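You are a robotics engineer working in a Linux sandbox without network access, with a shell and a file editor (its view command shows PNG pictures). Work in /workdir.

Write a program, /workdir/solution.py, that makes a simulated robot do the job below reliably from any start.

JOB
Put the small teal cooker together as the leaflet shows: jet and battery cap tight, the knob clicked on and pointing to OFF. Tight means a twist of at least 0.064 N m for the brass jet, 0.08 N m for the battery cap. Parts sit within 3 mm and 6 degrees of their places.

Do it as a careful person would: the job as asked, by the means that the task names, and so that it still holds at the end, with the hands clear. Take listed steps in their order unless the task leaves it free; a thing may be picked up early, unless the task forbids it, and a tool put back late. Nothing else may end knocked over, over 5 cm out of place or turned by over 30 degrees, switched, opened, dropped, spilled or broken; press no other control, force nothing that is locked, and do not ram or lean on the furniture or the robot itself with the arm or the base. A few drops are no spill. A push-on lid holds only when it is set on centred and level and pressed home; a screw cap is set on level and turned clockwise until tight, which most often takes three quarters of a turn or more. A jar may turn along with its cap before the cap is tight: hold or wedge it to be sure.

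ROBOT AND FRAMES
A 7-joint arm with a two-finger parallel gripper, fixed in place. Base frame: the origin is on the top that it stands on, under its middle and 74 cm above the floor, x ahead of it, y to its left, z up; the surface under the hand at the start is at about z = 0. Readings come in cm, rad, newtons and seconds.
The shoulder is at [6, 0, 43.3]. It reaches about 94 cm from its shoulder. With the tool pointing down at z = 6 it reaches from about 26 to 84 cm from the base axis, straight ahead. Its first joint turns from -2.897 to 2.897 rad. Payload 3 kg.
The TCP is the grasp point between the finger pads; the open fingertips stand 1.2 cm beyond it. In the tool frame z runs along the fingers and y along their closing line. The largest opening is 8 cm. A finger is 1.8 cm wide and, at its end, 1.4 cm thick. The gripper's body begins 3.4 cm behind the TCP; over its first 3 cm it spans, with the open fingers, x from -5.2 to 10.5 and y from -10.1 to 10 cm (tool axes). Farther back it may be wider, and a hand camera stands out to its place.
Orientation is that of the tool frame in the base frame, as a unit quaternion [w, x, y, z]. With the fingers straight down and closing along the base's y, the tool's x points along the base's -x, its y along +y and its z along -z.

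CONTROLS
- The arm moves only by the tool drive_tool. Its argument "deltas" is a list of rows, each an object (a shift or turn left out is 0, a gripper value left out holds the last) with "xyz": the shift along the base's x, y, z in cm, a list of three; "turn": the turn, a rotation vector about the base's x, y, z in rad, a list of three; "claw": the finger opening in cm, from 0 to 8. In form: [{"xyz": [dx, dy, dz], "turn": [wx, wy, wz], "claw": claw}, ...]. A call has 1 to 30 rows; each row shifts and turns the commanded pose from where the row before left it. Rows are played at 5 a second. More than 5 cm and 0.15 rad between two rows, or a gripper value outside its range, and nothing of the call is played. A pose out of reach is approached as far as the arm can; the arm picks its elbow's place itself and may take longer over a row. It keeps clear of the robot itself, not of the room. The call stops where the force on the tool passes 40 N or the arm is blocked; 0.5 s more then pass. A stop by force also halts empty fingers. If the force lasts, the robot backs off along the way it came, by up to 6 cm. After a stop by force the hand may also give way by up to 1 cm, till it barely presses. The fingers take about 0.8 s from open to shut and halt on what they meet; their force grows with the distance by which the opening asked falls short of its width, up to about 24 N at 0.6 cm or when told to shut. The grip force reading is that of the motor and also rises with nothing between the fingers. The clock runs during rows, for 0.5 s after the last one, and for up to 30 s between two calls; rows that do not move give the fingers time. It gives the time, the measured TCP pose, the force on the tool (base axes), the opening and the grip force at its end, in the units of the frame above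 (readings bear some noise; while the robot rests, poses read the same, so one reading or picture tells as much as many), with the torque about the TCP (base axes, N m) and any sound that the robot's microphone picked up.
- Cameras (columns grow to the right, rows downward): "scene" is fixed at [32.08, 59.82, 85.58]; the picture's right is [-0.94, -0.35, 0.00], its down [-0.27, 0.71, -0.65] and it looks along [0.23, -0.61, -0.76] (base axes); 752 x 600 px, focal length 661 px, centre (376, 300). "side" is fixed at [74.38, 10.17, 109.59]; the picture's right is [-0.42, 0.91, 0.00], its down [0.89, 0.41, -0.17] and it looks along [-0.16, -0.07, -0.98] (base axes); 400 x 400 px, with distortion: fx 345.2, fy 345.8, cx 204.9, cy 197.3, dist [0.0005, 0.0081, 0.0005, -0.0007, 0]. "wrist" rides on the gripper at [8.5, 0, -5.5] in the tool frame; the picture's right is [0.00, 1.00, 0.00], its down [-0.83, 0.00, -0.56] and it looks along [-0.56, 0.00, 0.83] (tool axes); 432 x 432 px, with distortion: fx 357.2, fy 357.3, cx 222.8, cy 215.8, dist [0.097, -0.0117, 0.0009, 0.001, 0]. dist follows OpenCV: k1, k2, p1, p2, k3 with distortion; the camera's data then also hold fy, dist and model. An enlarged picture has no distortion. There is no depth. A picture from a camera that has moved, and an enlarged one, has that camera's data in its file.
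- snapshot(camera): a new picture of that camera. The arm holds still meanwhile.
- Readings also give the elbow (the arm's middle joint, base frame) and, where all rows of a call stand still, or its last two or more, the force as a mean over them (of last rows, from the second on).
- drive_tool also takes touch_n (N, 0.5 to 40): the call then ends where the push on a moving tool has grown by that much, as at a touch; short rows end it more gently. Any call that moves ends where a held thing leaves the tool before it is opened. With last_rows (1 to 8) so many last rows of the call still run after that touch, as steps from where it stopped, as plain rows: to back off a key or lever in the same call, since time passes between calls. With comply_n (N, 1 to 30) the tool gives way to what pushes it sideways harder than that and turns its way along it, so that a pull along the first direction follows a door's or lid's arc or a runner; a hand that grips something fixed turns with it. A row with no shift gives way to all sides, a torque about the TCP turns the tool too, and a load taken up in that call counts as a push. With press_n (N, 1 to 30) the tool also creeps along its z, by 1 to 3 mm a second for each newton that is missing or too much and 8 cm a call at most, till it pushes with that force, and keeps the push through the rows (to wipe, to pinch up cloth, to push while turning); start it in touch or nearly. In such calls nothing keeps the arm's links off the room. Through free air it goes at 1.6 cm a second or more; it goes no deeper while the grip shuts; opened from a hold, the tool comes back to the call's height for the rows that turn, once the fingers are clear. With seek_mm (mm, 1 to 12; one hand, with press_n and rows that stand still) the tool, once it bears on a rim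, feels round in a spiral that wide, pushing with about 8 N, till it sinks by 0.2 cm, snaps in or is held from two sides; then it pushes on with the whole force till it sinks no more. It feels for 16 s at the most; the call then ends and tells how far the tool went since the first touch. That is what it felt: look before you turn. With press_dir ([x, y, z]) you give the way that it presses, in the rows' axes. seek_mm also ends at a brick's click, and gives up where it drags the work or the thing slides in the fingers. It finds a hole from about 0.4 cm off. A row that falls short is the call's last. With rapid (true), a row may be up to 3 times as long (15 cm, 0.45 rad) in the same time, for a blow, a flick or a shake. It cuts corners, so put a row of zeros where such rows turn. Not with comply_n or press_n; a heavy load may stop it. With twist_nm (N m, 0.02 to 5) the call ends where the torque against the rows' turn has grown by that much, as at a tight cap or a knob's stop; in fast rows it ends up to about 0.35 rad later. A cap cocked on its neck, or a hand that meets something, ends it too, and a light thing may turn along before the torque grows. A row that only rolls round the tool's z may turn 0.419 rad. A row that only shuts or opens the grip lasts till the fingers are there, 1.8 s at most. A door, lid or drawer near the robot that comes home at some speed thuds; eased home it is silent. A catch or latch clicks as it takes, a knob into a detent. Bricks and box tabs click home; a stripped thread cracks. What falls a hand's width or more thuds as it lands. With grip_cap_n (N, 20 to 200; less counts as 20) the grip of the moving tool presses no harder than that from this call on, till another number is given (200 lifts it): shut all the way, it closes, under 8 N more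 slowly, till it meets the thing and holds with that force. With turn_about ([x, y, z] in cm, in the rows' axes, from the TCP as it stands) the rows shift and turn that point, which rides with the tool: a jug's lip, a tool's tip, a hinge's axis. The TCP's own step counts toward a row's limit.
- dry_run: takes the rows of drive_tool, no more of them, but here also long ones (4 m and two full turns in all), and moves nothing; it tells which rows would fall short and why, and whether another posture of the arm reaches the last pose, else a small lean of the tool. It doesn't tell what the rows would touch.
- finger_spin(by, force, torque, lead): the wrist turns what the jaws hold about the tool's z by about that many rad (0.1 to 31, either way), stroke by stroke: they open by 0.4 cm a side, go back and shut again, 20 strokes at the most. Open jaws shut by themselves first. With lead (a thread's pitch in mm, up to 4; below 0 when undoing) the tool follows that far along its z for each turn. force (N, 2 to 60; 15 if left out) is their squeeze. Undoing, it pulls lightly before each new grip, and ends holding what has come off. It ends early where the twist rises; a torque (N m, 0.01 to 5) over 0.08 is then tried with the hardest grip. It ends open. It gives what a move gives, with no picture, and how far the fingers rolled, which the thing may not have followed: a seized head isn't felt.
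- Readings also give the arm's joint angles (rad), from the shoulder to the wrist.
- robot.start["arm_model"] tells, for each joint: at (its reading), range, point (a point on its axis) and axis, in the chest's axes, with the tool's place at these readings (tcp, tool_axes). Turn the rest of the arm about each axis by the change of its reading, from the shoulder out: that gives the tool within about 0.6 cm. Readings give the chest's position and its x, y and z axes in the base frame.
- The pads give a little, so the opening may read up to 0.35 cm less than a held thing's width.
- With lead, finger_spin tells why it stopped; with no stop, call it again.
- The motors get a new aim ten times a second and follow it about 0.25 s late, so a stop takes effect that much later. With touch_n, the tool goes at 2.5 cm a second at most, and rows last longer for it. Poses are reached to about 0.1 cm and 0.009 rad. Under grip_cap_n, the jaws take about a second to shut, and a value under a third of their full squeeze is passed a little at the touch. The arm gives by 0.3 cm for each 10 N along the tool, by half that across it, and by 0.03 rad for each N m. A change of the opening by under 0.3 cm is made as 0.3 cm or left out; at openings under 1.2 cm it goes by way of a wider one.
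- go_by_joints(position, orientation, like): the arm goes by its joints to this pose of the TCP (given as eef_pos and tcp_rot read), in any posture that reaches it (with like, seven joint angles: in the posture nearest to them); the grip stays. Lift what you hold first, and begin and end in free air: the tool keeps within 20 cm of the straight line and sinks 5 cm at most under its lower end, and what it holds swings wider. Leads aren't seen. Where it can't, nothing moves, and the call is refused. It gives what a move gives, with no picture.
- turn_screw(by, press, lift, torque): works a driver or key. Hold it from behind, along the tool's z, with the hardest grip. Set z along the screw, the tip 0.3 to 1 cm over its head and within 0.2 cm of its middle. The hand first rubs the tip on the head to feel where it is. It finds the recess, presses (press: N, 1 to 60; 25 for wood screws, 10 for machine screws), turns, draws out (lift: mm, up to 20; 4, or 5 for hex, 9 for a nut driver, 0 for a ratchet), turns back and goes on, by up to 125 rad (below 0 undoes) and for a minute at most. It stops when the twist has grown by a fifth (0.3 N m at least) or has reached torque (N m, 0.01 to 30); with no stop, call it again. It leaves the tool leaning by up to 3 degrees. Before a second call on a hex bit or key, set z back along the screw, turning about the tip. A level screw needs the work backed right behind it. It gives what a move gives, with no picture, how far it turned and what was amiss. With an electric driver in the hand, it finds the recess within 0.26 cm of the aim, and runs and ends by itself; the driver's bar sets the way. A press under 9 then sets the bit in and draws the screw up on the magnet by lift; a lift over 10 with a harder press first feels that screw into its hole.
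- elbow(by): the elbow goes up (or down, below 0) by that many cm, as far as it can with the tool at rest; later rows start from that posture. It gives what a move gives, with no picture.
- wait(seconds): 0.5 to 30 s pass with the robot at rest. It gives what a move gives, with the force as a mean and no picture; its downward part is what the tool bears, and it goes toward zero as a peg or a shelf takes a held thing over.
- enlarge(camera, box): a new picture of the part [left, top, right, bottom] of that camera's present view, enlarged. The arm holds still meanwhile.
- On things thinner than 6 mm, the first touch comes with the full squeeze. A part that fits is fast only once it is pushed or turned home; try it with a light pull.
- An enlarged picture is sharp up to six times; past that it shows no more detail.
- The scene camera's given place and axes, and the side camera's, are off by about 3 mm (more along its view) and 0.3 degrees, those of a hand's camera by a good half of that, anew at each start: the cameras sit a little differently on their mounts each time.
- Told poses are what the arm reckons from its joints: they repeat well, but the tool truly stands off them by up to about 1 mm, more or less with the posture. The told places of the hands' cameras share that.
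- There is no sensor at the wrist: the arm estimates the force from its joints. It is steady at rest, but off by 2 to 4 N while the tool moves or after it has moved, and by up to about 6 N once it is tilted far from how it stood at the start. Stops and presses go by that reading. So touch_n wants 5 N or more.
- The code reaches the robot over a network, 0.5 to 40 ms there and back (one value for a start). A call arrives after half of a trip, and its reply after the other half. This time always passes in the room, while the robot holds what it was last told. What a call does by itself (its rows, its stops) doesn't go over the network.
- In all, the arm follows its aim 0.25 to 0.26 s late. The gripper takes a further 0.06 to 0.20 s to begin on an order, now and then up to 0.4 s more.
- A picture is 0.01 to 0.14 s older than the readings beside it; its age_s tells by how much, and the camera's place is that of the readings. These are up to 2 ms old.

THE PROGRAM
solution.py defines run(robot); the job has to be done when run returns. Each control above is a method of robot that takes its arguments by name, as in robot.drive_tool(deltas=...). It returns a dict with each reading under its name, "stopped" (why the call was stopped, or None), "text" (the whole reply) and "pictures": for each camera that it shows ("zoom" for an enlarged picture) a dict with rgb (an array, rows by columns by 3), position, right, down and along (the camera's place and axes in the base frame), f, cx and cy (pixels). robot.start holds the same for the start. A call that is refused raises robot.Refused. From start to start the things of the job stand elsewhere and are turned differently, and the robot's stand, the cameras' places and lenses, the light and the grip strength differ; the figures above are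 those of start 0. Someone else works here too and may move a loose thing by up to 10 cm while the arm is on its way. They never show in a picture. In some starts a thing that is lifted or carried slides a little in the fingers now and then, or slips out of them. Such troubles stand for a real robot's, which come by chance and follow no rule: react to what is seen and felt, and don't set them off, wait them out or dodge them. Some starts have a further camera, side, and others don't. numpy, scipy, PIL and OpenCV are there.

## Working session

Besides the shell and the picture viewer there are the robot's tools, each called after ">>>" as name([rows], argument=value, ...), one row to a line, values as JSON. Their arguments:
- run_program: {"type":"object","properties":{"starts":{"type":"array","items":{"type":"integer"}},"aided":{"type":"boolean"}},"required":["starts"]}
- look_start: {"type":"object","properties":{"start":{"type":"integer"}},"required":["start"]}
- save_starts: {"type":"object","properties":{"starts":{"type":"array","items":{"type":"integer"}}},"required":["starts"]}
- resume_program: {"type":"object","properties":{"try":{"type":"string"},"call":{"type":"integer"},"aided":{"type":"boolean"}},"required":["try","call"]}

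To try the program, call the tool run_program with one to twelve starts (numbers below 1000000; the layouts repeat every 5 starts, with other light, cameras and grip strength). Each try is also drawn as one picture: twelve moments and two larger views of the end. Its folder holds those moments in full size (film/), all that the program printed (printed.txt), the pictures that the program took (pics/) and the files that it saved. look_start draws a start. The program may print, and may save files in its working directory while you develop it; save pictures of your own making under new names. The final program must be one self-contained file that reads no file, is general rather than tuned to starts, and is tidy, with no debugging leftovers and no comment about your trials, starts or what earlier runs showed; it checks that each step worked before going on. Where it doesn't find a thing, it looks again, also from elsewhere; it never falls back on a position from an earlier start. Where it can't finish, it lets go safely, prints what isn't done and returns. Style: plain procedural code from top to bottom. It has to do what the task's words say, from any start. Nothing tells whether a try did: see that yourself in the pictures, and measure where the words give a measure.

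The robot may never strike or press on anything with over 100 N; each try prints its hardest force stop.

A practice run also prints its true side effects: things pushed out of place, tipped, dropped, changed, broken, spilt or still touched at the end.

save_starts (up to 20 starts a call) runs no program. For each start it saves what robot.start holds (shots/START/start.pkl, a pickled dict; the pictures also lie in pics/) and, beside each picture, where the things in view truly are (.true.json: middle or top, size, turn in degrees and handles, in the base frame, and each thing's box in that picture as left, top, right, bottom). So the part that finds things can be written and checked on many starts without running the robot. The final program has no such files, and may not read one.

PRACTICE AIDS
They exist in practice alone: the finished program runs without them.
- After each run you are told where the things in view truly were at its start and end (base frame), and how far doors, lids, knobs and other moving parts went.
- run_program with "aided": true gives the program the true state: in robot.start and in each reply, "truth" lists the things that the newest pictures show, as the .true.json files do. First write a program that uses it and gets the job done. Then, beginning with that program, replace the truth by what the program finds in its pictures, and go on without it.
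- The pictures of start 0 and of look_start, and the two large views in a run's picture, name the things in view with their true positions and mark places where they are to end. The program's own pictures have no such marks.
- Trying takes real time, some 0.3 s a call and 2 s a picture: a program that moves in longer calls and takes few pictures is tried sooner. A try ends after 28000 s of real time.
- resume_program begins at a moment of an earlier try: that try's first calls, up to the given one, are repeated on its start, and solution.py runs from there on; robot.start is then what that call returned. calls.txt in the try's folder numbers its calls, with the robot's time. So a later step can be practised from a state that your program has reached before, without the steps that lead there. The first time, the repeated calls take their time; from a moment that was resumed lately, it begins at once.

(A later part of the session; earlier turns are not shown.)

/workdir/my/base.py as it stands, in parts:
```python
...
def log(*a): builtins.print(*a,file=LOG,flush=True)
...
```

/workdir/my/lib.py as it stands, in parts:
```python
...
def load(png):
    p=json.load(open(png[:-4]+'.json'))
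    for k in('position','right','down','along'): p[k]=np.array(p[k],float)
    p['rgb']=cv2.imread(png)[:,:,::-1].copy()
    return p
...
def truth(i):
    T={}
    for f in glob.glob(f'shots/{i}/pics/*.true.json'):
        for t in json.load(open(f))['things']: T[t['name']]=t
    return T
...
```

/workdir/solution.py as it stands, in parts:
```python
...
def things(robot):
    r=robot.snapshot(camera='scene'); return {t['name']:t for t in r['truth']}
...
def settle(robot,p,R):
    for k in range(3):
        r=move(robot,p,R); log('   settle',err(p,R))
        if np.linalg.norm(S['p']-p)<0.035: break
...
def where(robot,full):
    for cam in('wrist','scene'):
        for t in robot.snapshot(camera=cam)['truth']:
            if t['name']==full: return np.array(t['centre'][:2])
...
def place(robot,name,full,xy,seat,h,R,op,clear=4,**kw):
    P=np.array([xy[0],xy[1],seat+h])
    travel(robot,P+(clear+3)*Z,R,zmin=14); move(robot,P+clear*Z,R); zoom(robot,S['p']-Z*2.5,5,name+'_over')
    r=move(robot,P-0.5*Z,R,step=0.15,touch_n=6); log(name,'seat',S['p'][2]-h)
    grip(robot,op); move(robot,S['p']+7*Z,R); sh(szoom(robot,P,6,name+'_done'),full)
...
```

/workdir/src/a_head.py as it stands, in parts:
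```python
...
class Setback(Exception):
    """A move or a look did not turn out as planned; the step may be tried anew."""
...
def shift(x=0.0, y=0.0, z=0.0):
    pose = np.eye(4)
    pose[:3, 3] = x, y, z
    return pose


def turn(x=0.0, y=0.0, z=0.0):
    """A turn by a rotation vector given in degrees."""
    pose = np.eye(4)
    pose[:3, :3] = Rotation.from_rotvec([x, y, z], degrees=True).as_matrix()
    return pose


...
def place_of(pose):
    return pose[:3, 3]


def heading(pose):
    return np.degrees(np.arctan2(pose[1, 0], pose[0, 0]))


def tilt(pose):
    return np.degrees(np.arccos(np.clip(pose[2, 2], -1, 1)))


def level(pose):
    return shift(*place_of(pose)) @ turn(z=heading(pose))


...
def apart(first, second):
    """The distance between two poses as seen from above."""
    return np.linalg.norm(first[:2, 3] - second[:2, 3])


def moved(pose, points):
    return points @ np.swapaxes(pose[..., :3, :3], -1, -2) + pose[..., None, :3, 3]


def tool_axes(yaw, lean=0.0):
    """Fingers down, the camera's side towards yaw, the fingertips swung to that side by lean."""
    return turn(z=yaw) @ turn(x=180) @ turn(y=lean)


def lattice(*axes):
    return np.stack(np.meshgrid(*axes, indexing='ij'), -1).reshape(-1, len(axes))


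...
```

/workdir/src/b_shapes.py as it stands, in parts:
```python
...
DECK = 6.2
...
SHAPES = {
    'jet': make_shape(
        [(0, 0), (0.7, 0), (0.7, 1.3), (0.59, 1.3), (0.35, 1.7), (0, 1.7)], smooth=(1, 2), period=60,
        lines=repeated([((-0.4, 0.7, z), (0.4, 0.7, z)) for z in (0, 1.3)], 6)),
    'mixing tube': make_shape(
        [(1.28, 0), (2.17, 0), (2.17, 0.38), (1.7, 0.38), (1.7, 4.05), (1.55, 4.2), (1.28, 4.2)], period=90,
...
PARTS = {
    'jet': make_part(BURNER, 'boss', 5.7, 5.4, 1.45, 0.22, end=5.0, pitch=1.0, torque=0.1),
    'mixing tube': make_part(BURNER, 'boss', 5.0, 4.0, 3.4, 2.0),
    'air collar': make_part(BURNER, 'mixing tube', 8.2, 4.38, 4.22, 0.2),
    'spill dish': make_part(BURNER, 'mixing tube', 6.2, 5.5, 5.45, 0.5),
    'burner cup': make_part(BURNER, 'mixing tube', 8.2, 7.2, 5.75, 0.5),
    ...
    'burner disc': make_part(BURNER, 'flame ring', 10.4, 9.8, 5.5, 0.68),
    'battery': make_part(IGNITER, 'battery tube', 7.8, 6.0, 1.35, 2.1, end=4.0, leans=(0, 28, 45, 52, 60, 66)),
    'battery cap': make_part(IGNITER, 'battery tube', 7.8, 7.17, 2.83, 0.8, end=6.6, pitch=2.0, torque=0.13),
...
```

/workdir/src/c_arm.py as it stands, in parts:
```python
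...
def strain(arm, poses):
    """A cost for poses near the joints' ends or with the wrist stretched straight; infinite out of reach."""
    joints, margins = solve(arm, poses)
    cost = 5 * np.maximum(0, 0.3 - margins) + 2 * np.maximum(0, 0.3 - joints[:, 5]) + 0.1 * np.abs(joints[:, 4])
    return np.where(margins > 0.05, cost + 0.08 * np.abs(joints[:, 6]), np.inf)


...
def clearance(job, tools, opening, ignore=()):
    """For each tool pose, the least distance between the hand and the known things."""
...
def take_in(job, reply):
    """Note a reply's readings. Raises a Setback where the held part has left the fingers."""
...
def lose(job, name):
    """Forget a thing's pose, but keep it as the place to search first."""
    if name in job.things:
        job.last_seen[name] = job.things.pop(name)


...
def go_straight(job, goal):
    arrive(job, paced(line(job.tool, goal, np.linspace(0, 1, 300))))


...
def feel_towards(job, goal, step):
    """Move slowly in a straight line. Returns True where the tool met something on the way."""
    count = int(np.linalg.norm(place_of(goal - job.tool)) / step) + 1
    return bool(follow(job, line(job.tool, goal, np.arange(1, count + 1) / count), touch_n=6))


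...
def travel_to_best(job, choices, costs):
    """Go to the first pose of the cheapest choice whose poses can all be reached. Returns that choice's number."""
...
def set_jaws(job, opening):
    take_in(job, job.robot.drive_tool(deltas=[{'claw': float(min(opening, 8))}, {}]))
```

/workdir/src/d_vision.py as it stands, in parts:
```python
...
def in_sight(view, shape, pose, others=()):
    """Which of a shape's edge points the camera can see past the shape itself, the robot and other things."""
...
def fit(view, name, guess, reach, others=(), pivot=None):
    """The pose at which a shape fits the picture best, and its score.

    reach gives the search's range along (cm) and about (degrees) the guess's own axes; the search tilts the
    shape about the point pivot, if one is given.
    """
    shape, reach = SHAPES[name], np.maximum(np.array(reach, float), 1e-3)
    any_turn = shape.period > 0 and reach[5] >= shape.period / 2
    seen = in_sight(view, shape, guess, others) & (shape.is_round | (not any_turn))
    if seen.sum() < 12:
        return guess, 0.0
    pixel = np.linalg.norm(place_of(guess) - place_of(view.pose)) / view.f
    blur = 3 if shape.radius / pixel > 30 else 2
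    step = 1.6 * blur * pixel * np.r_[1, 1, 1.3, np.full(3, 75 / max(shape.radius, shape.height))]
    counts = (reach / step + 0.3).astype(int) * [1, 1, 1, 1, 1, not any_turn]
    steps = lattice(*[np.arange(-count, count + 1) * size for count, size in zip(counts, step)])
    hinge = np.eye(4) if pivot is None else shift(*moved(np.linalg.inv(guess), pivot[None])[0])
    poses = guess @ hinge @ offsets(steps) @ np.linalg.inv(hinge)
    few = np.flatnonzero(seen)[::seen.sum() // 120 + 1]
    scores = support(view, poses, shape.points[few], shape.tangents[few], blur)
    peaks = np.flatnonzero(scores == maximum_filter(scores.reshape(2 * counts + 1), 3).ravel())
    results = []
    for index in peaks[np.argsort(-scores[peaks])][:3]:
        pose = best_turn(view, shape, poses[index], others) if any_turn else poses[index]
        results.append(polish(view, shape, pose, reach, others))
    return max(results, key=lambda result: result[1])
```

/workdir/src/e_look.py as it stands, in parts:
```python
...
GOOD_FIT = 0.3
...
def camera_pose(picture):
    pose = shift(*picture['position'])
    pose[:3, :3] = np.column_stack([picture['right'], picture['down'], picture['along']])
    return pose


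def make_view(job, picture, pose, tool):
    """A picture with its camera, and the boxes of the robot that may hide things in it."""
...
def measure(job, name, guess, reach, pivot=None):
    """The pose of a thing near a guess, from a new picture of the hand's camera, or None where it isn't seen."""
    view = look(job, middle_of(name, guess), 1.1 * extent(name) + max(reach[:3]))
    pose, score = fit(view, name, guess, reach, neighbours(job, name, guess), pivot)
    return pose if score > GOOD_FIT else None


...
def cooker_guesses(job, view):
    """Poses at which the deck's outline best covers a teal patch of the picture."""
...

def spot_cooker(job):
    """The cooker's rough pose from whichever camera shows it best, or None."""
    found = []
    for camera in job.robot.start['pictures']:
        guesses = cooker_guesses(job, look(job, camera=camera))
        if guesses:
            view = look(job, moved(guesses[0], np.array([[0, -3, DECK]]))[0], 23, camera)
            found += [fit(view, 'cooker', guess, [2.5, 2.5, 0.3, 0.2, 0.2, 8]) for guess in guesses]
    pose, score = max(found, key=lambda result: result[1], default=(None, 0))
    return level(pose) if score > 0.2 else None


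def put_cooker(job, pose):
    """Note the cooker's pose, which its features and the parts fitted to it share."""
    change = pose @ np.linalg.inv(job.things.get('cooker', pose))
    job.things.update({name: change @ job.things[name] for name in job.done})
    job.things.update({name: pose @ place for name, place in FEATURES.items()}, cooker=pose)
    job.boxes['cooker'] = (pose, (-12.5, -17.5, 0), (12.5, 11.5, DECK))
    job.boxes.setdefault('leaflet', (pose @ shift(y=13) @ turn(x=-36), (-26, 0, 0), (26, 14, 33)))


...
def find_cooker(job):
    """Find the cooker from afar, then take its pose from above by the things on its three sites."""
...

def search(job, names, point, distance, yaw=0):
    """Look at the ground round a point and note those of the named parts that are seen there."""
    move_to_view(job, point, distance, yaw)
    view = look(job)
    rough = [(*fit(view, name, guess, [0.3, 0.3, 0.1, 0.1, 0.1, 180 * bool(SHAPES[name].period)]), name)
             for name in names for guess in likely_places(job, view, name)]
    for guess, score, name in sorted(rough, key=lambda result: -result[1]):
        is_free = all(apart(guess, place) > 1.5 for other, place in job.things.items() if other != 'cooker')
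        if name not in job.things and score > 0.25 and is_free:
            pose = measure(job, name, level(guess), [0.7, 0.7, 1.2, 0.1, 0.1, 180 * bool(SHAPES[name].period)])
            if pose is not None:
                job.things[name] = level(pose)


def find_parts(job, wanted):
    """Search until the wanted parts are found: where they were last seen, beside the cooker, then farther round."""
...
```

```bash
cd /workdir; python3 - <<'E'
s=open('src/b_shapes.py').read()
s=s.replace("7.8, 6.0, 1.35, 2.1, end=4.0, leans=","7.8, 4.0, 1.35, 2.1, leans=")
open('src/b_shapes.py','w').write(s)
s=open('src/d_vision.py').read()
s=s.replace("    counts = (reach / step + 0.3).astype(int) * [1, 1, 1, 1, 1, not any_turn]","    counts = (reach / step + 0.3).astype(int) * [1, 1, 1, reach[3] > 7, reach[4] > 7, not any_turn]")
open('src/d_vision.py','w').write(s)
s=open('src/e_look.py').read()
s=s.replace("""            if pose is not None:
                job.things[name] = level(pose)
""","""            if pose is not None:
                job.things[name] = grounded(pose)
""")
s=s.replace("""def search(job,""","""def grounded(pose):
    \"\"\"A measured pose set level, and onto the table, a board, the well's floor or the deck where it is near one.\"\"\"
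    gap = min((z - pose[2, 3] for z in (0.0, 1.0, 4.0, DECK)), key=abs)
    return shift(z=gap * (abs(gap) < 0.45)) @ level(pose)


def search(job,""")
open('src/e_look.py','w').write(s)
E
cat > src/f_steps.py <<'E'
# ---------------------------------------------------------------------------------------------- handling

def spins(name):
    """Turns about its own axis that leave a part looking the same."""
    return np.array([turn(z=angle) for angle in np.arange(0, 360, SHAPES[name].period or 15)])


def grip_on(name, lean):
    """The tool's pose in a part's frame while it holds the part."""
    corner = 1.2 * np.cos(np.radians(lean)) + 0.9 * np.sin(np.radians(lean))
    return shift(PARTS[name].offset, 0, PARTS[name].tips + corner) @ tool_axes(0, lean)


def seat_of(job, name):
    """The pose at which a part comes to rest on the cooker, with its x towards the back, where OFF is."""
    return job.things['cooker'] @ shift(*PARTS[name].site, PARTS[name].seat) @ turn(z=90)


def hover_over(job, name, leans):
    """Go to a pose just short of the best grip on a part. Returns that grip, as the tool's pose in the part's frame."""
    flips = [turn(), turn(z=180)] if name == 'knob' else [turn()]
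    options = [(spin, flip @ grip_on(name, lean), lean) for spin in spins(name) for flip in flips for lean in leans]
    tools = np.array([job.things[name] @ spin @ grip for spin, grip, _ in options])
    lifted = shift(z=1.5) @ tools
    choices = np.stack([lifted @ shift(z=-5.5), tools, lifted], 1)
    ignore = [name]
    if job.things[name][2, 3] > 3:
        ignore += ['cooker', *(other for other, pose in job.things.items() if apart(pose, job.things[name]) < 1)]
    gaps = np.min([clearance(job, choices[:, k], job.opening, ignore) for k in range(3)], 0)
    costs = strain(job.arm, tools) + strain(job.arm, choices[:, 0]) + 2 * np.maximum(0, 1.5 - gaps)
    costs += [0.03 * lean for _, _, lean in options]
    if name == 'knob':
        costs += strain(job.arm, [seat_of(job, name) @ grip for _, grip, _ in options])
    spin, grip, _ = options[travel_to_best(job, choices, np.where(gaps > 0, costs, np.inf))]
    job.things[name] = job.things[name] @ spin
    return grip


def reach_for(job, name, leans):
    """Bring the open jaws round a part, and make sure that it lies between them."""
    set_jaws(job, PARTS[name].width + 2)
    grip = hover_over(job, name, leans)
    twist = 10 * bool(SHAPES[name].period)
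    pose = measure(job, name, job.things[name], [0.8, 0.8, 0.1, 0.1, 0.1, twist])
    if pose is not None:
        job.things[name] = level(pose)
        goal = job.things[name] @ grip
        go_straight(job, goal @ shift(z=-3.5))
        if not feel_towards(job, goal, 0.4):
            settle(job, goal)
        pose = measure(job, name, job.things[name], [0.5, 0.5, 0.05, 0.1, 0.1, twist / 5])
        if pose is not None and np.linalg.norm(place_of(pose @ grip - job.tool)) < 0.25:
            job.things[name] = level(pose)
            return
        go_straight(job, job.tool @ shift(z=-6))
    lose(job, name)
    raise Setback(f'the {name} is not where it was seen')


def pick_up(job, name):
    reach_for(job, name, PARTS[name].leans)
    set_jaws(job, 0)
    if abs(job.opening - PARTS[name].width) > 0.25:
        set_jaws(job, PARTS[name].width + 2)
        go_straight(job, job.tool @ shift(z=-6))
        lose(job, name)
        raise Setback(f'the jaws did not close on the {name} as they should')
    job.held, job.taken_at = name, job.tool
    job.grip = np.linalg.inv(job.tool) @ job.things[name]
    job.grip[1, 3] = 0
    go_straight(job, shift(z=1.5) @ job.tool)
    go_straight(job, job.tool @ shift(z=-5.5))


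def measure_grip(job):
    """See how the held part sits in the fingers now."""
    name = job.held
    for reach in ([0.3, 0.03, 0.3, 0.5, 4, 0.5], [0.9, 0.03, 1.2, 0.5, 24, 0.5]):
        pose = measure(job, name, job.things[name], reach, place_of(job.tool))
        if pose is not None:
            job.things[name], job.grip = pose, np.linalg.inv(job.tool) @ pose
            return
    raise Setback(f'the {name} is not seen clearly in the fingers')


def peeking_offset(job, guide, above):
    """The shift of the held part, from a pose above its place, that shows the camera most of the guide."""
    best = (-np.inf, None)
    for back, up in lattice([-3, -1.5, 0, 1.5, 3, 4.5, 6], [0, 2, 4]):
        pose = above @ shift(-back, 0, up)
        tool = pose @ np.linalg.inv(job.grip)
        view = make_view(job, job.robot.start['pictures']['wrist'], tool @ job.eye, tool)
        others = [(SHAPES[job.held], pose)] + [(SHAPES[name], job.things[name]) for name in job.done if name != guide]
        share = in_sight(view, SHAPES[guide], job.things[guide], others).mean()
        best = max(best, (share - 0.012 * (abs(back) + up), shift(-back, 0, up)), key=lambda pair: pair[0])
    return best[1]


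def carry_to_cooker(job, name):
    """Bring the held part over its place. Returns its seat as measured there, and the lift that clears the site."""
    part = PARTS[name]
    seats = seat_of(job, name) @ spins(name)
    top = max(pose[2, 3] + SHAPES[other].height for other, pose in job.things.items()
              if other not in (name, 'cooker', 'boss') and apart(pose, seats[0]) < 1) if job.done else part.entry
    lift = shift(z=max(top, DECK) + 0.9 - part.seat)
    held_from = np.linalg.inv(job.grip)
    peek = peeking_offset(job, part.guide, lift @ seats[0])
    choices = np.stack([lift @ seats @ peek @ held_from, lift @ seats @ held_from,
                        shift(z=max(0, part.entry - 2.5 - part.seat)) @ seats @ held_from], 1)
    ignore = ['cooker', *(other for other, pose in job.things.items() if apart(pose, seats[0]) < 1)]
    gaps = np.minimum(clearance(job, choices[:, 0], job.opening), clearance(job, choices[:, 2], job.opening + 1.2, ignore))
    costs = strain(job.arm, choices[:, 0]) + strain(job.arm, choices[:, 2]) + 2 * np.maximum(0, 1.5 - gaps)
    seat = seats[travel_to_best(job, choices, np.where(gaps > 0, costs, np.inf))]
    guide = measure(job, part.guide, job.things[part.guide], [0.5, 0.5, 0.05, 0.1, 0.1, 0])
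    if guide is None:
        job.cooker_in_doubt = True
        raise Setback(f'the {part.guide} is not where it was seen')
    return shift(*(guide - seat)[:2, 3]) @ seat, lift


def set_down(job, name):
    """Lower the held part onto its place until it bears, let it go and see how it lies."""
    part = PARTS[name]
    seat, lift = carry_to_cooker(job, name)
    measure_grip(job)
    go_straight(job, lift @ seat @ np.linalg.inv(job.grip))
    around = [shift(size * np.cos(a), size * np.sin(a)) for size in (0.09, 0.17) for a in np.arange(6) * np.pi / 3]
    for nudge in [shift(), shift(), *around]:
        measure_grip(job)
        goal = nudge @ seat @ np.linalg.inv(job.grip)
        mouth = shift(z=part.entry + 0.4 - part.seat) @ goal
        go_straight(job, shift(z=max(0, job.tool[2, 3] - mouth[2, 3])) @ mouth)
        if not feel_towards(job, mouth, 0.25):
            settle(job, mouth)
            feel_towards(job, shift(z=-0.5) @ goal, 0.13)
        measure_grip(job)
        if job.things[name][2, 3] < part.entry - 0.17:
            break
        go_straight(job, shift(z=0.6) @ job.tool)
    else:
        job.cooker_in_doubt = True
        raise Setback(f'the {name} does not go into its place')
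    job.held = None
    set_jaws(job, part.width + 1.2)
    inspect(job, name, seat)


def inspect(job, name, expected):
    """Draw the open hand back and measure how a part lies."""
    go_straight(job, shift(z=1.5) @ job.tool)
    go_straight(job, shift(z=max(0, expected[2, 3] + 8 - job.tool[2, 3])) @ job.tool)
    period = SHAPES[name].period
    pose = measure(job, name, expected, [0.5, 0.5, 0.7, 5, 5, 30 if period == 60 else 6 * bool(period)])
    if pose is None:
        lose(job, name)
        raise Setback(f'the {name} is not seen in its place')
    job.things[name] = pose


def lies_in_place(job, name, highest):
    """Whether a part was last seen centred, level and rightly turned on its site, no higher than given."""
    if name not in job.things or job.held == name:
        return False
    pose, period = np.linalg.inv(seat_of(job, name)) @ job.things[name], SHAPES[name].period
    twist = (heading(pose) + period / 2) % period - period / 2 if period >= 90 else 0
    return (apart(pose, np.eye(4)) < 0.27 and tilt(pose) < 4.5 and abs(twist) < 4.5
            and PARTS[name].end - 0.25 < job.things[name][2, 3] < highest)


def screw_home(job, name):
    """Turn a part that sits on its thread clockwise until the twist has risen to its torque."""
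    part = PARTS[name]
    reach_for(job, name, leans=(0,))
    for _ in range(5):
        reply = take_in(job, job.robot.finger_spin(by=20, force=15, torque=part.torque, lead=part.pitch))
        if reply['stopped']:
            break
    set_jaws(job, part.width + 1.6)
    inspect(job, name, shift(z=part.end - job.things[name][2, 3]) @ job.things[name])
    if 'torque asked for' not in str(reply['stopped']):
        raise Setback(f'the {name} did not come tight')


def click_home(job, name):
    """Press on the knob with the shut fingertips, a little harder each time, until it snaps onto its stem."""
    knob = job.things[name]
    set_jaws(job, 0)
    tools = np.array([level(knob) @ shift(z=SHAPES[name].height + 1.2) @ tool_axes(yaw) for yaw in (0, 180)])
    choices = np.stack([shift(z=2) @ tools, tools], 1)
    goal = tools[travel_to_best(job, choices, strain(job.arm, tools))]
    settle(job, shift(z=0.7) @ goal)
    feel_towards(job, shift(z=-0.6) @ goal, 0.13)
    depth, snapped = 0.0, False
    while not snapped and job.push < 32 and depth < 2:
        depth += 0.15
        snapped = 'snap' in take_in(job, job.robot.drive_tool(deltas=[{'xyz': [0, 0, -0.15]}]))['text']
    take_in(job, job.robot.drive_tool(deltas=[{'xyz': [0, 0, (depth + 0.5) / 3]}] * 3))
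    set_jaws(job, 5)
    inspect(job, name, knob)
    if not snapped:
        raise Setback(f'the {name} did not click')


def fit_part(job, name):
    """One step of the leaflet, taken up at whatever stage it has reached."""
    part = PARTS[name]
    if job.cooker_in_doubt:
        find_cooker(job)
        job.cooker_in_doubt = False
    if name not in job.things:
        find_parts(job, [name])
        if name not in job.things:
            raise Setback(f'the {name} was not found')
    if not lies_in_place(job, name, part.seat + 0.2):
        if job.held is None:
            pick_up(job, name)
        set_down(job, name)
        if not lies_in_place(job, name, part.seat + 0.2):
            raise Setback(f'the {name} does not lie as it should')
    if part.pitch:
        screw_home(job, name)
    if name == 'knob':
        click_home(job, name)
    if not lies_in_place(job, name, part.end + 0.2):
        raise Setback(f'the {name} is not home')
    job.done.append(name)


def get_clear(job):
    """Draw the hand back along its fingers, and up."""
    try:
        go_straight(job, job.tool @ shift(z=-3))
        go_straight(job, shift(z=3) @ job.tool)
    except Setback as setback:
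        print(f'While drawing back: {setback}.')


def persist(job, step, *arguments, tries=7):
    """Try a step until it works. Returns whether it did."""
    for _ in range(tries):
        try:
            step(job, *arguments)
            return True
        except (Setback, job.robot.Refused) as setback:
            print(f'Setback: {setback}.')
            get_clear(job)
    return False


def put_back(job):
    """Set a part that is still held down where it was taken."""
    if job.held:
        goal = job.taken_at
        travel_to_best(job, [[shift(z=1.5) @ goal @ shift(z=-5.5)]], [0])
        go_straight(job, shift(z=1.5) @ goal)
        feel_towards(job, goal, 0.13)
        width, job.held = PARTS[job.held].width, None
        set_jaws(job, width + 1.2)
        get_clear(job)


def begin(robot):
    """The state of the job at its start."""
    model, chest = robot.start['arm_model'], np.array(robot.start['chest position'])
    tool = shift(*(chest + model['tcp']))
    tool[:3, :3] = Rotation.from_matrix(np.transpose(model['tool_axes'])).as_matrix()
    low, high = np.transpose(model['range'])
    arm = SimpleNamespace(at=np.array(model['at']), low=low, high=high, points=chest + model['point'], tool=tool,
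                          axes=model['axis'] / np.linalg.norm(model['axis'], axis=1, keepdims=True))
    plate = (shift(*arm.points[0] - [0, 0, 33.3]), (-30, -12.5, -3), (8.7, 21.5, 0))
    job = SimpleNamespace(robot=robot, arm=arm, boxes={'plate': plate}, things={}, last_seen={}, done=[], held=None,
                          grip=None, taken_at=None, mount=np.eye(4), cooker_in_doubt=False)
    take_in(job, robot.start)
    job.eye = np.linalg.inv(job.tool) @ camera_pose(robot.start['pictures']['wrist'])
    return job


def run(robot):
    job = begin(robot)
    if persist(job, find_cooker, tries=2) and persist(job, calibrate_camera, tries=3):
        find_parts(job, list(PARTS))
        for name in PARTS:
            if not persist(job, fit_part, name):
                break
            print(f'The {name} is in place.')
    persist(job, put_back, tries=2)
    get_clear(job)
    missing = [name for name in PARTS if name not in job.done]
    print(f'Not done: {", ".join(missing)}.' if missing else 'The cooker is put together.')
E
cat > my/dev.py <<'E'


# ---- dev only
import pickle as _pk, time as _time, builtins as _b, traceback as _tb
_LOG=open('log.txt','a'); _N=[0]; _T=[0.0]; _C=[0]; _TRUTH={}; _JOB=[None]
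FULL={'jet':'brass jet','mixing tube':'mixing tube','air collar':'copper air collar','spill dish':'spill dish','burner cup':'burner cup','flame ring':'brass flame ring','burner disc':'black burner disc','battery':'spark battery','battery cap':'battery cap','dial ring':'chrome dial ring','knob':'pointer knob','pot rest':'black pot rest'}
def _log(*a): _b.print('%d %.0f'%(_C[0],_T[0]),*a,file=_LOG,flush=True)
def print(*a): _log('PRINT',*a); _b.print(*a)
def _f(v,n=2): return '['+' '.join('%.*f'%(n,x) for x in v)+']'
class _Proxy:
    def __init__(s,r): s._r=r; s.start=r.start; s.Refused=r.Refused
    def __getattr__(s,k):
        f=getattr(s._r,k)
        def g(**kw):
            r=f(**kw); _C[0]+=1; _T[0]=r.get('time_s',_T[0])
            for t in r.get('truth',[]): _TRUTH[t['name']]=(_C[0],t)
            if 'eef_pos' in r:
                ex=' '.join(l for l in r['text'].split('\n') if l.startswith(('heard','out of','fingers rolled','strokes')))
                _log('.',k,len(kw.get('deltas',[])),'touch' if 'touch_n' in kw else '',_f(r['eef_pos']),'F',_f(r['contact_force'],1),'op',r['opening'],'J',_f(r['joint angles']),ex,('STOP '+r['stopped'][:70]) if r['stopped'] else '')
            elif k=='dry_run' and 'would fall short' in r: _log('DRY',r['text'][:150])
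            return r
        return g
_fit,_measure,_begin,_look=fit,measure,begin,look
def look(job,*a,**k):
    v=_look(job,*a,**k); _N[0]+=1; v.n=_N[0]; v.call=_C[0]
    _pk.dump(dict(png=cv2.imencode('.png',v.rgb)[1],pose=v.pose,f=v.f,centre=v.centre,screens=v.screens,things=dict(job.things),boxes=dict(job.boxes),held=job.held,tool=job.tool,args=(a,k)),open('v%03d.pkl'%v.n,'wb'))
    return v
def fit(view,name,guess,reach,others=(),pivot=None):
    t=_time.process_time(); pose,s=_fit(view,name,guess,reach,others,pivot); d=np.linalg.inv(guess)@pose
    who=_tb.extract_stack()[-3].name if _tb.extract_stack()[-2].name=='measure' else '-'+_tb.extract_stack()[-2].name
    tr=_TRUTH.get(FULL.get(name)); e=''
    if tr and tr[0]==view.call: e='TRUE err '+_f(place_of(pose)-np.r_[tr[1]['centre'][:2],tr[1]['foot_top_z'][0]])+' tilt %s yaw %s'%(tr[1]['tilt'],tr[1]['yaw'])
    _log('FIT' if who[0]!='-' else 'fit','v%d'%view.n,who,'|'+name+'|','s %.2f'%s,_f(place_of(pose)),'yaw %.1f tilt %.1f'%(heading(pose),tilt(pose)),'d',_f(place_of(d)),'t %.1f'%(_time.process_time()-t),e)
    _pk.dump((view.n,who,name,guess,reach,pivot,pose,s),open('fits.pkl','ab'))
    return pose,s
def _wrap(n):
    f=globals()[n]
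    def g(job,*a,**k):
        _log('>',n,*[x for x in a if isinstance(x,str)])
        if n=='fit_part': _pk.dump({k:v for k,v in vars(job).items() if k!='robot'},open('job_%d.pkl'%_C[0],'wb'))
        r=f(job,*a,**k)
        if n=='hover_over': _log('GRIP',a[0],'yaw %.0f lean %.0f'%(heading(job.tool),180-tilt(job.tool)))
        if n=='calibrate_camera': _log('MOUNT',_f(place_of(job.mount),3),_f(place_of(job.things['cooker'])),'%.2f'%heading(job.things['cooker']))
        return r
    globals()[n]=g
for _n in 'find_cooker calibrate_camera search fit_part hover_over pick_up set_down screw_home click_home put_back'.split(): _wrap(_n)
_run=run
def run(robot):
    t=_time.time()
    try: _run(_Proxy(robot))
    except Exception: _log('CRASH',_tb.format_exc()); raise
    _log('END real %.0f cpu %.0f'%(_time.time()-t,_time.process_time()))
E
cat > my/build.sh <<'E'
cd /workdir; cat src/[a-z]_*.py > my/final.py
if [ "$1" = final ]; then cp my/final.py solution.py; else cat my/final.py my/dev.py $1 > solution.py; fi
python3 -m pyflakes my/final.py 2>/dev/null; python3 -c "import ast;ast.parse(open('solution.py').read())"; wc -l my/final.py
E
sh my/build.sh
cat > my/t.py <<'E'
exec(open('/workdir/my/vt.py').read())
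for i in range(20):
    s=pickle.load(open(f'shots/{i}/start.pkl','rb')); job=begin(SimpleNamespace(start=s)); T=truth(i)['small teal cooker']
    true=shift(*T['centre'][:2])@turn(z=T['yaw'])@shift(y=1.85); out=''
    for cam in('scene','side','wrist'):
        p=s['pictures'][cam]; v=make_view(job,p,camera_pose(p),job.tool); t=time.time(); G=cooker_guesses(job,v)
        R=[fit(v,'cooker',g,[2.5,2.5,.3,.2,.2,8]) for g in G]
        if R:
            R.sort(key=lambda r:-r[1]); d=np.linalg.inv(true)@R[0][0]; out+=' | %s %.1f %4.0f s %.2f %.2f'%(cam,apart(d,np.eye(4)),heading(d),R[0][1],R[1][1])
        else: out+=' | %s none'%cam
    print(i,out,'%.1f'%(time.time()-t))
E
python3 my/t.py
```

```text
1055 my/final.py
0  | scene 0.5   -0 s 0.65 0.35 | side 0.3   -0 s 0.61 0.32 | wrist 0.2    0 s 0.50 0.19 0.4
1  | scene 1.3   -0 s 0.62 0.36 | side none | wrist none 0.1
2  | scene 0.4    0 s 0.61 0.36 | side none | wrist 4.9  -91 s 0.51 0.35 0.4
3  | scene 0.3   -0 s 0.66 0.39 | side 0.3    0 s 0.64 0.34 | wrist 0.3   -0 s 0.65 0.38 0.4
4  | scene 0.0   -0 s 0.65 0.35 | side none | wrist none 0.1
5  | scene 0.6   -0 s 0.65 0.34 | side 0.6   -0 s 0.44 0.22 | wrist 0.4   -0 s 0.54 0.26 0.3
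6  | scene 0.4    0 s 0.66 0.37 | side 0.2    0 s 0.62 0.31 | wrist 0.2   -0 s 0.52 0.22 0.3
7  | scene 0.5   -0 s 0.62 0.37 | side 0.0    0 s 0.60 0.30 | wrist 6.2  -91 s 0.52 0.39 0.4
8  | scene 1.1    0 s 0.65 0.36 | side 0.1   -0 s 0.59 0.30 | wrist 0.1    0 s 0.58 0.23 0.4
9  | scene 0.6   -0 s 0.61 0.35 | side 0.3   -0 s 0.50 0.26 | wrist 6.9  -39 s 0.12 0.07 0.4
10  | scene 1.0   -0 s 0.62 0.35 | side none | wrist none 0.1
11  | scene 0.2    1 s 0.63 0.39 | side 0.5    0 s 0.63 0.31 | wrist 0.1    0 s 0.59 0.32 0.3
12  | scene 0.5    0 s 0.64 0.34 | side 0.6    0 s 0.62 0.32 | wrist 0.1   -0 s 0.43 0.20 0.5
13  | scene 1.1   -0 s 0.63 0.34 | side 0.3   -0 s 0.58 0.24 | wrist 0.1    0 s 0.55 0.25 0.5
14  | scene 0.5    0 s 0.63 0.36 | side 0.2   -0 s 0.61 0.28 | wrist 0.2   -0 s 0.63 0.36 0.4
15  | scene 0.7   -0 s 0.64 0.35 | side none | wrist 0.0   -0 s 0.61 0.30 0.4
16  | scene 0.3    0 s 0.65 0.35 | side none | wrist none 0.1
17  | scene 0.3    0 s 0.62 0.36 | side 0.2    0 s 0.54 0.23 | wrist 4.9  -90 s 0.35 0.30 0.5
18  | scene 0.3   -0 s 0.64 0.35 | side 0.4   -0 s 0.62 0.32 | wrist none 0.1
19  | scene 0.4   -0 s 0.64 0.37 | side 0.2   -0 s 0.58 0.29 | wrist 0.5   -0 s 0.61 0.35 0.5
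```

```bash
cd /workdir; python3 - <<'E'
s=open('src/e_look.py').read()
a=s.index("def spot_cooker"); b=s.index("def put_cooker")
s=s[:a]+'''def spot_cooker(job):
    """The cooker's rough pose from the first camera that shows it, or None."""
    for camera in ('scene', 'side', 'wrist'):
        guesses = cooker_guesses(job, look(job, camera=camera)) if camera in job.robot.start['pictures'] else []
        if guesses:
            view = look(job, moved(guesses[0], np.array([[0, -3, DECK]]))[0], 23, camera)
            pose, score = max((fit(view, 'cooker', guess, [2.5, 2.5, 0.3, 0.2, 0.2, 8]) for guess in guesses),
                              key=lambda result: result[1])
            if score > GOOD_FIT:
                return level(pose)
    return None


'''+s[b:]
open('src/e_look.py','w').write(s)
E
sh my/build.sh; cat > my/lg.sh <<'E'
# usage: lg.sh [run number] [egrep pattern]
d=$(ls -d /workdir/runs/${1:-}* | tail -1); echo $d; grep -E "${2:-FIT|PRINT|MOUNT|GRIP|STOP|DRY|CRASH|END|heard|Error|File}" $d/log.txt | cut -c1-${C:-190}
E
```

```text
1056 my/final.py
```

>>> run_program(starts=[0], aided=true)

```text
start 0: the program ran to its end; ended at 630 s after 411 calls; force stops 0; side effects: none; picture: runs/019_start0/film.png
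truly, at the start (base frame, cm): small teal cooker middle [49.9, -8.3, 4.2], turned 136.0 degrees; mixing tube middle [39.9, 11.6, 3.1], turned 138.0 degrees; copper air collar middle [33.7, 16.9, 1.7], turned 138.0 degrees; spill dish middle [27.7, 5.4, 1.8], turned 138.0 degrees; burner cup middle [26.2, 22.3, 2.1], turned 138.0 degrees; brass flame ring middle [42.1, 19.8, 1.9], turned 138.0 degrees; black burner disc middle [35.0, 25.9, 1.7], turned 138.0 degrees; black pot rest middle [65.6, -31.6, 4.3], turned 135.0 degrees; spark battery middle [15.4, 11.0, 3.5], turned 138.0 degrees; chrome dial ring middle [83.0, -25.7, 1.5], turned 135.0 degrees; brass jet middle [71.0, -13.7, 1.9], turned 135.0 degrees; battery cap middle [20.0, 16.0, 2.4], turned 138.0 degrees; pointer knob middle [76.9, -19.6, 2.3], turned 135.0 degrees; cooker leaflet middle [29.3, -29.4, 13.3], turned 132.0 degrees
truly, at the end (base frame, cm): small teal cooker middle [49.9, -8.3, 4.2], turned 136.0 degrees; mixing tube middle [48.6, -9.7, 6.1], turned 45.0 degrees; copper air collar middle [48.6, -9.6, 5.1], turned 94.0 degrees; spill dish middle [52.1, -9.9, 8.5], turned 69.0 degrees; burner cup middle [26.2, 22.3, 2.1], turned 138.0 degrees; brass flame ring middle [42.1, 19.8, 1.9], turned 138.0 degrees; black burner disc middle [35.0, 25.9, 1.7], turned 138.0 degrees; black pot rest middle [65.6, -31.6, 4.3], turned 135.0 degrees; spark battery middle [15.4, 11.0, 3.5], turned 138.0 degrees; chrome dial ring middle [83.0, -25.7, 1.5], turned 135.0 degrees; brass jet middle [48.7, -9.7, 5.9], turned -164.0 degrees; battery cap middle [20.0, 16.0, 2.4], turned 138.0 degrees; pointer knob middle [76.9, -19.6, 2.3], turned 135.0 degrees; cooker leaflet middle [29.3, -29.4, 13.3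], turned 132.0 degrees; cooker parts board middle [69.4, -27.7, 0.5], turned 135.0 degrees; cooker parts board middle [30.0, 14.0, 1.1], turned 138.0 degrees
The jet is in place.
The mixing tube is in place.
The air collar is in place.
Setback: the spill dish was not found.
Setback: the spill dish does not lie as it should.
Setback: the spill dish is not where it was seen.
Setback: the spill dish is not where it was seen.
Setback: the spill dish is not where it was seen.
Setback: the spill dish is not where it was seen.
Setback: the spill dish is not where it was seen.
Not done: spill dish, burner cup, flame ring, burner disc, battery, battery cap, dial ring, knob, pot rest.
```

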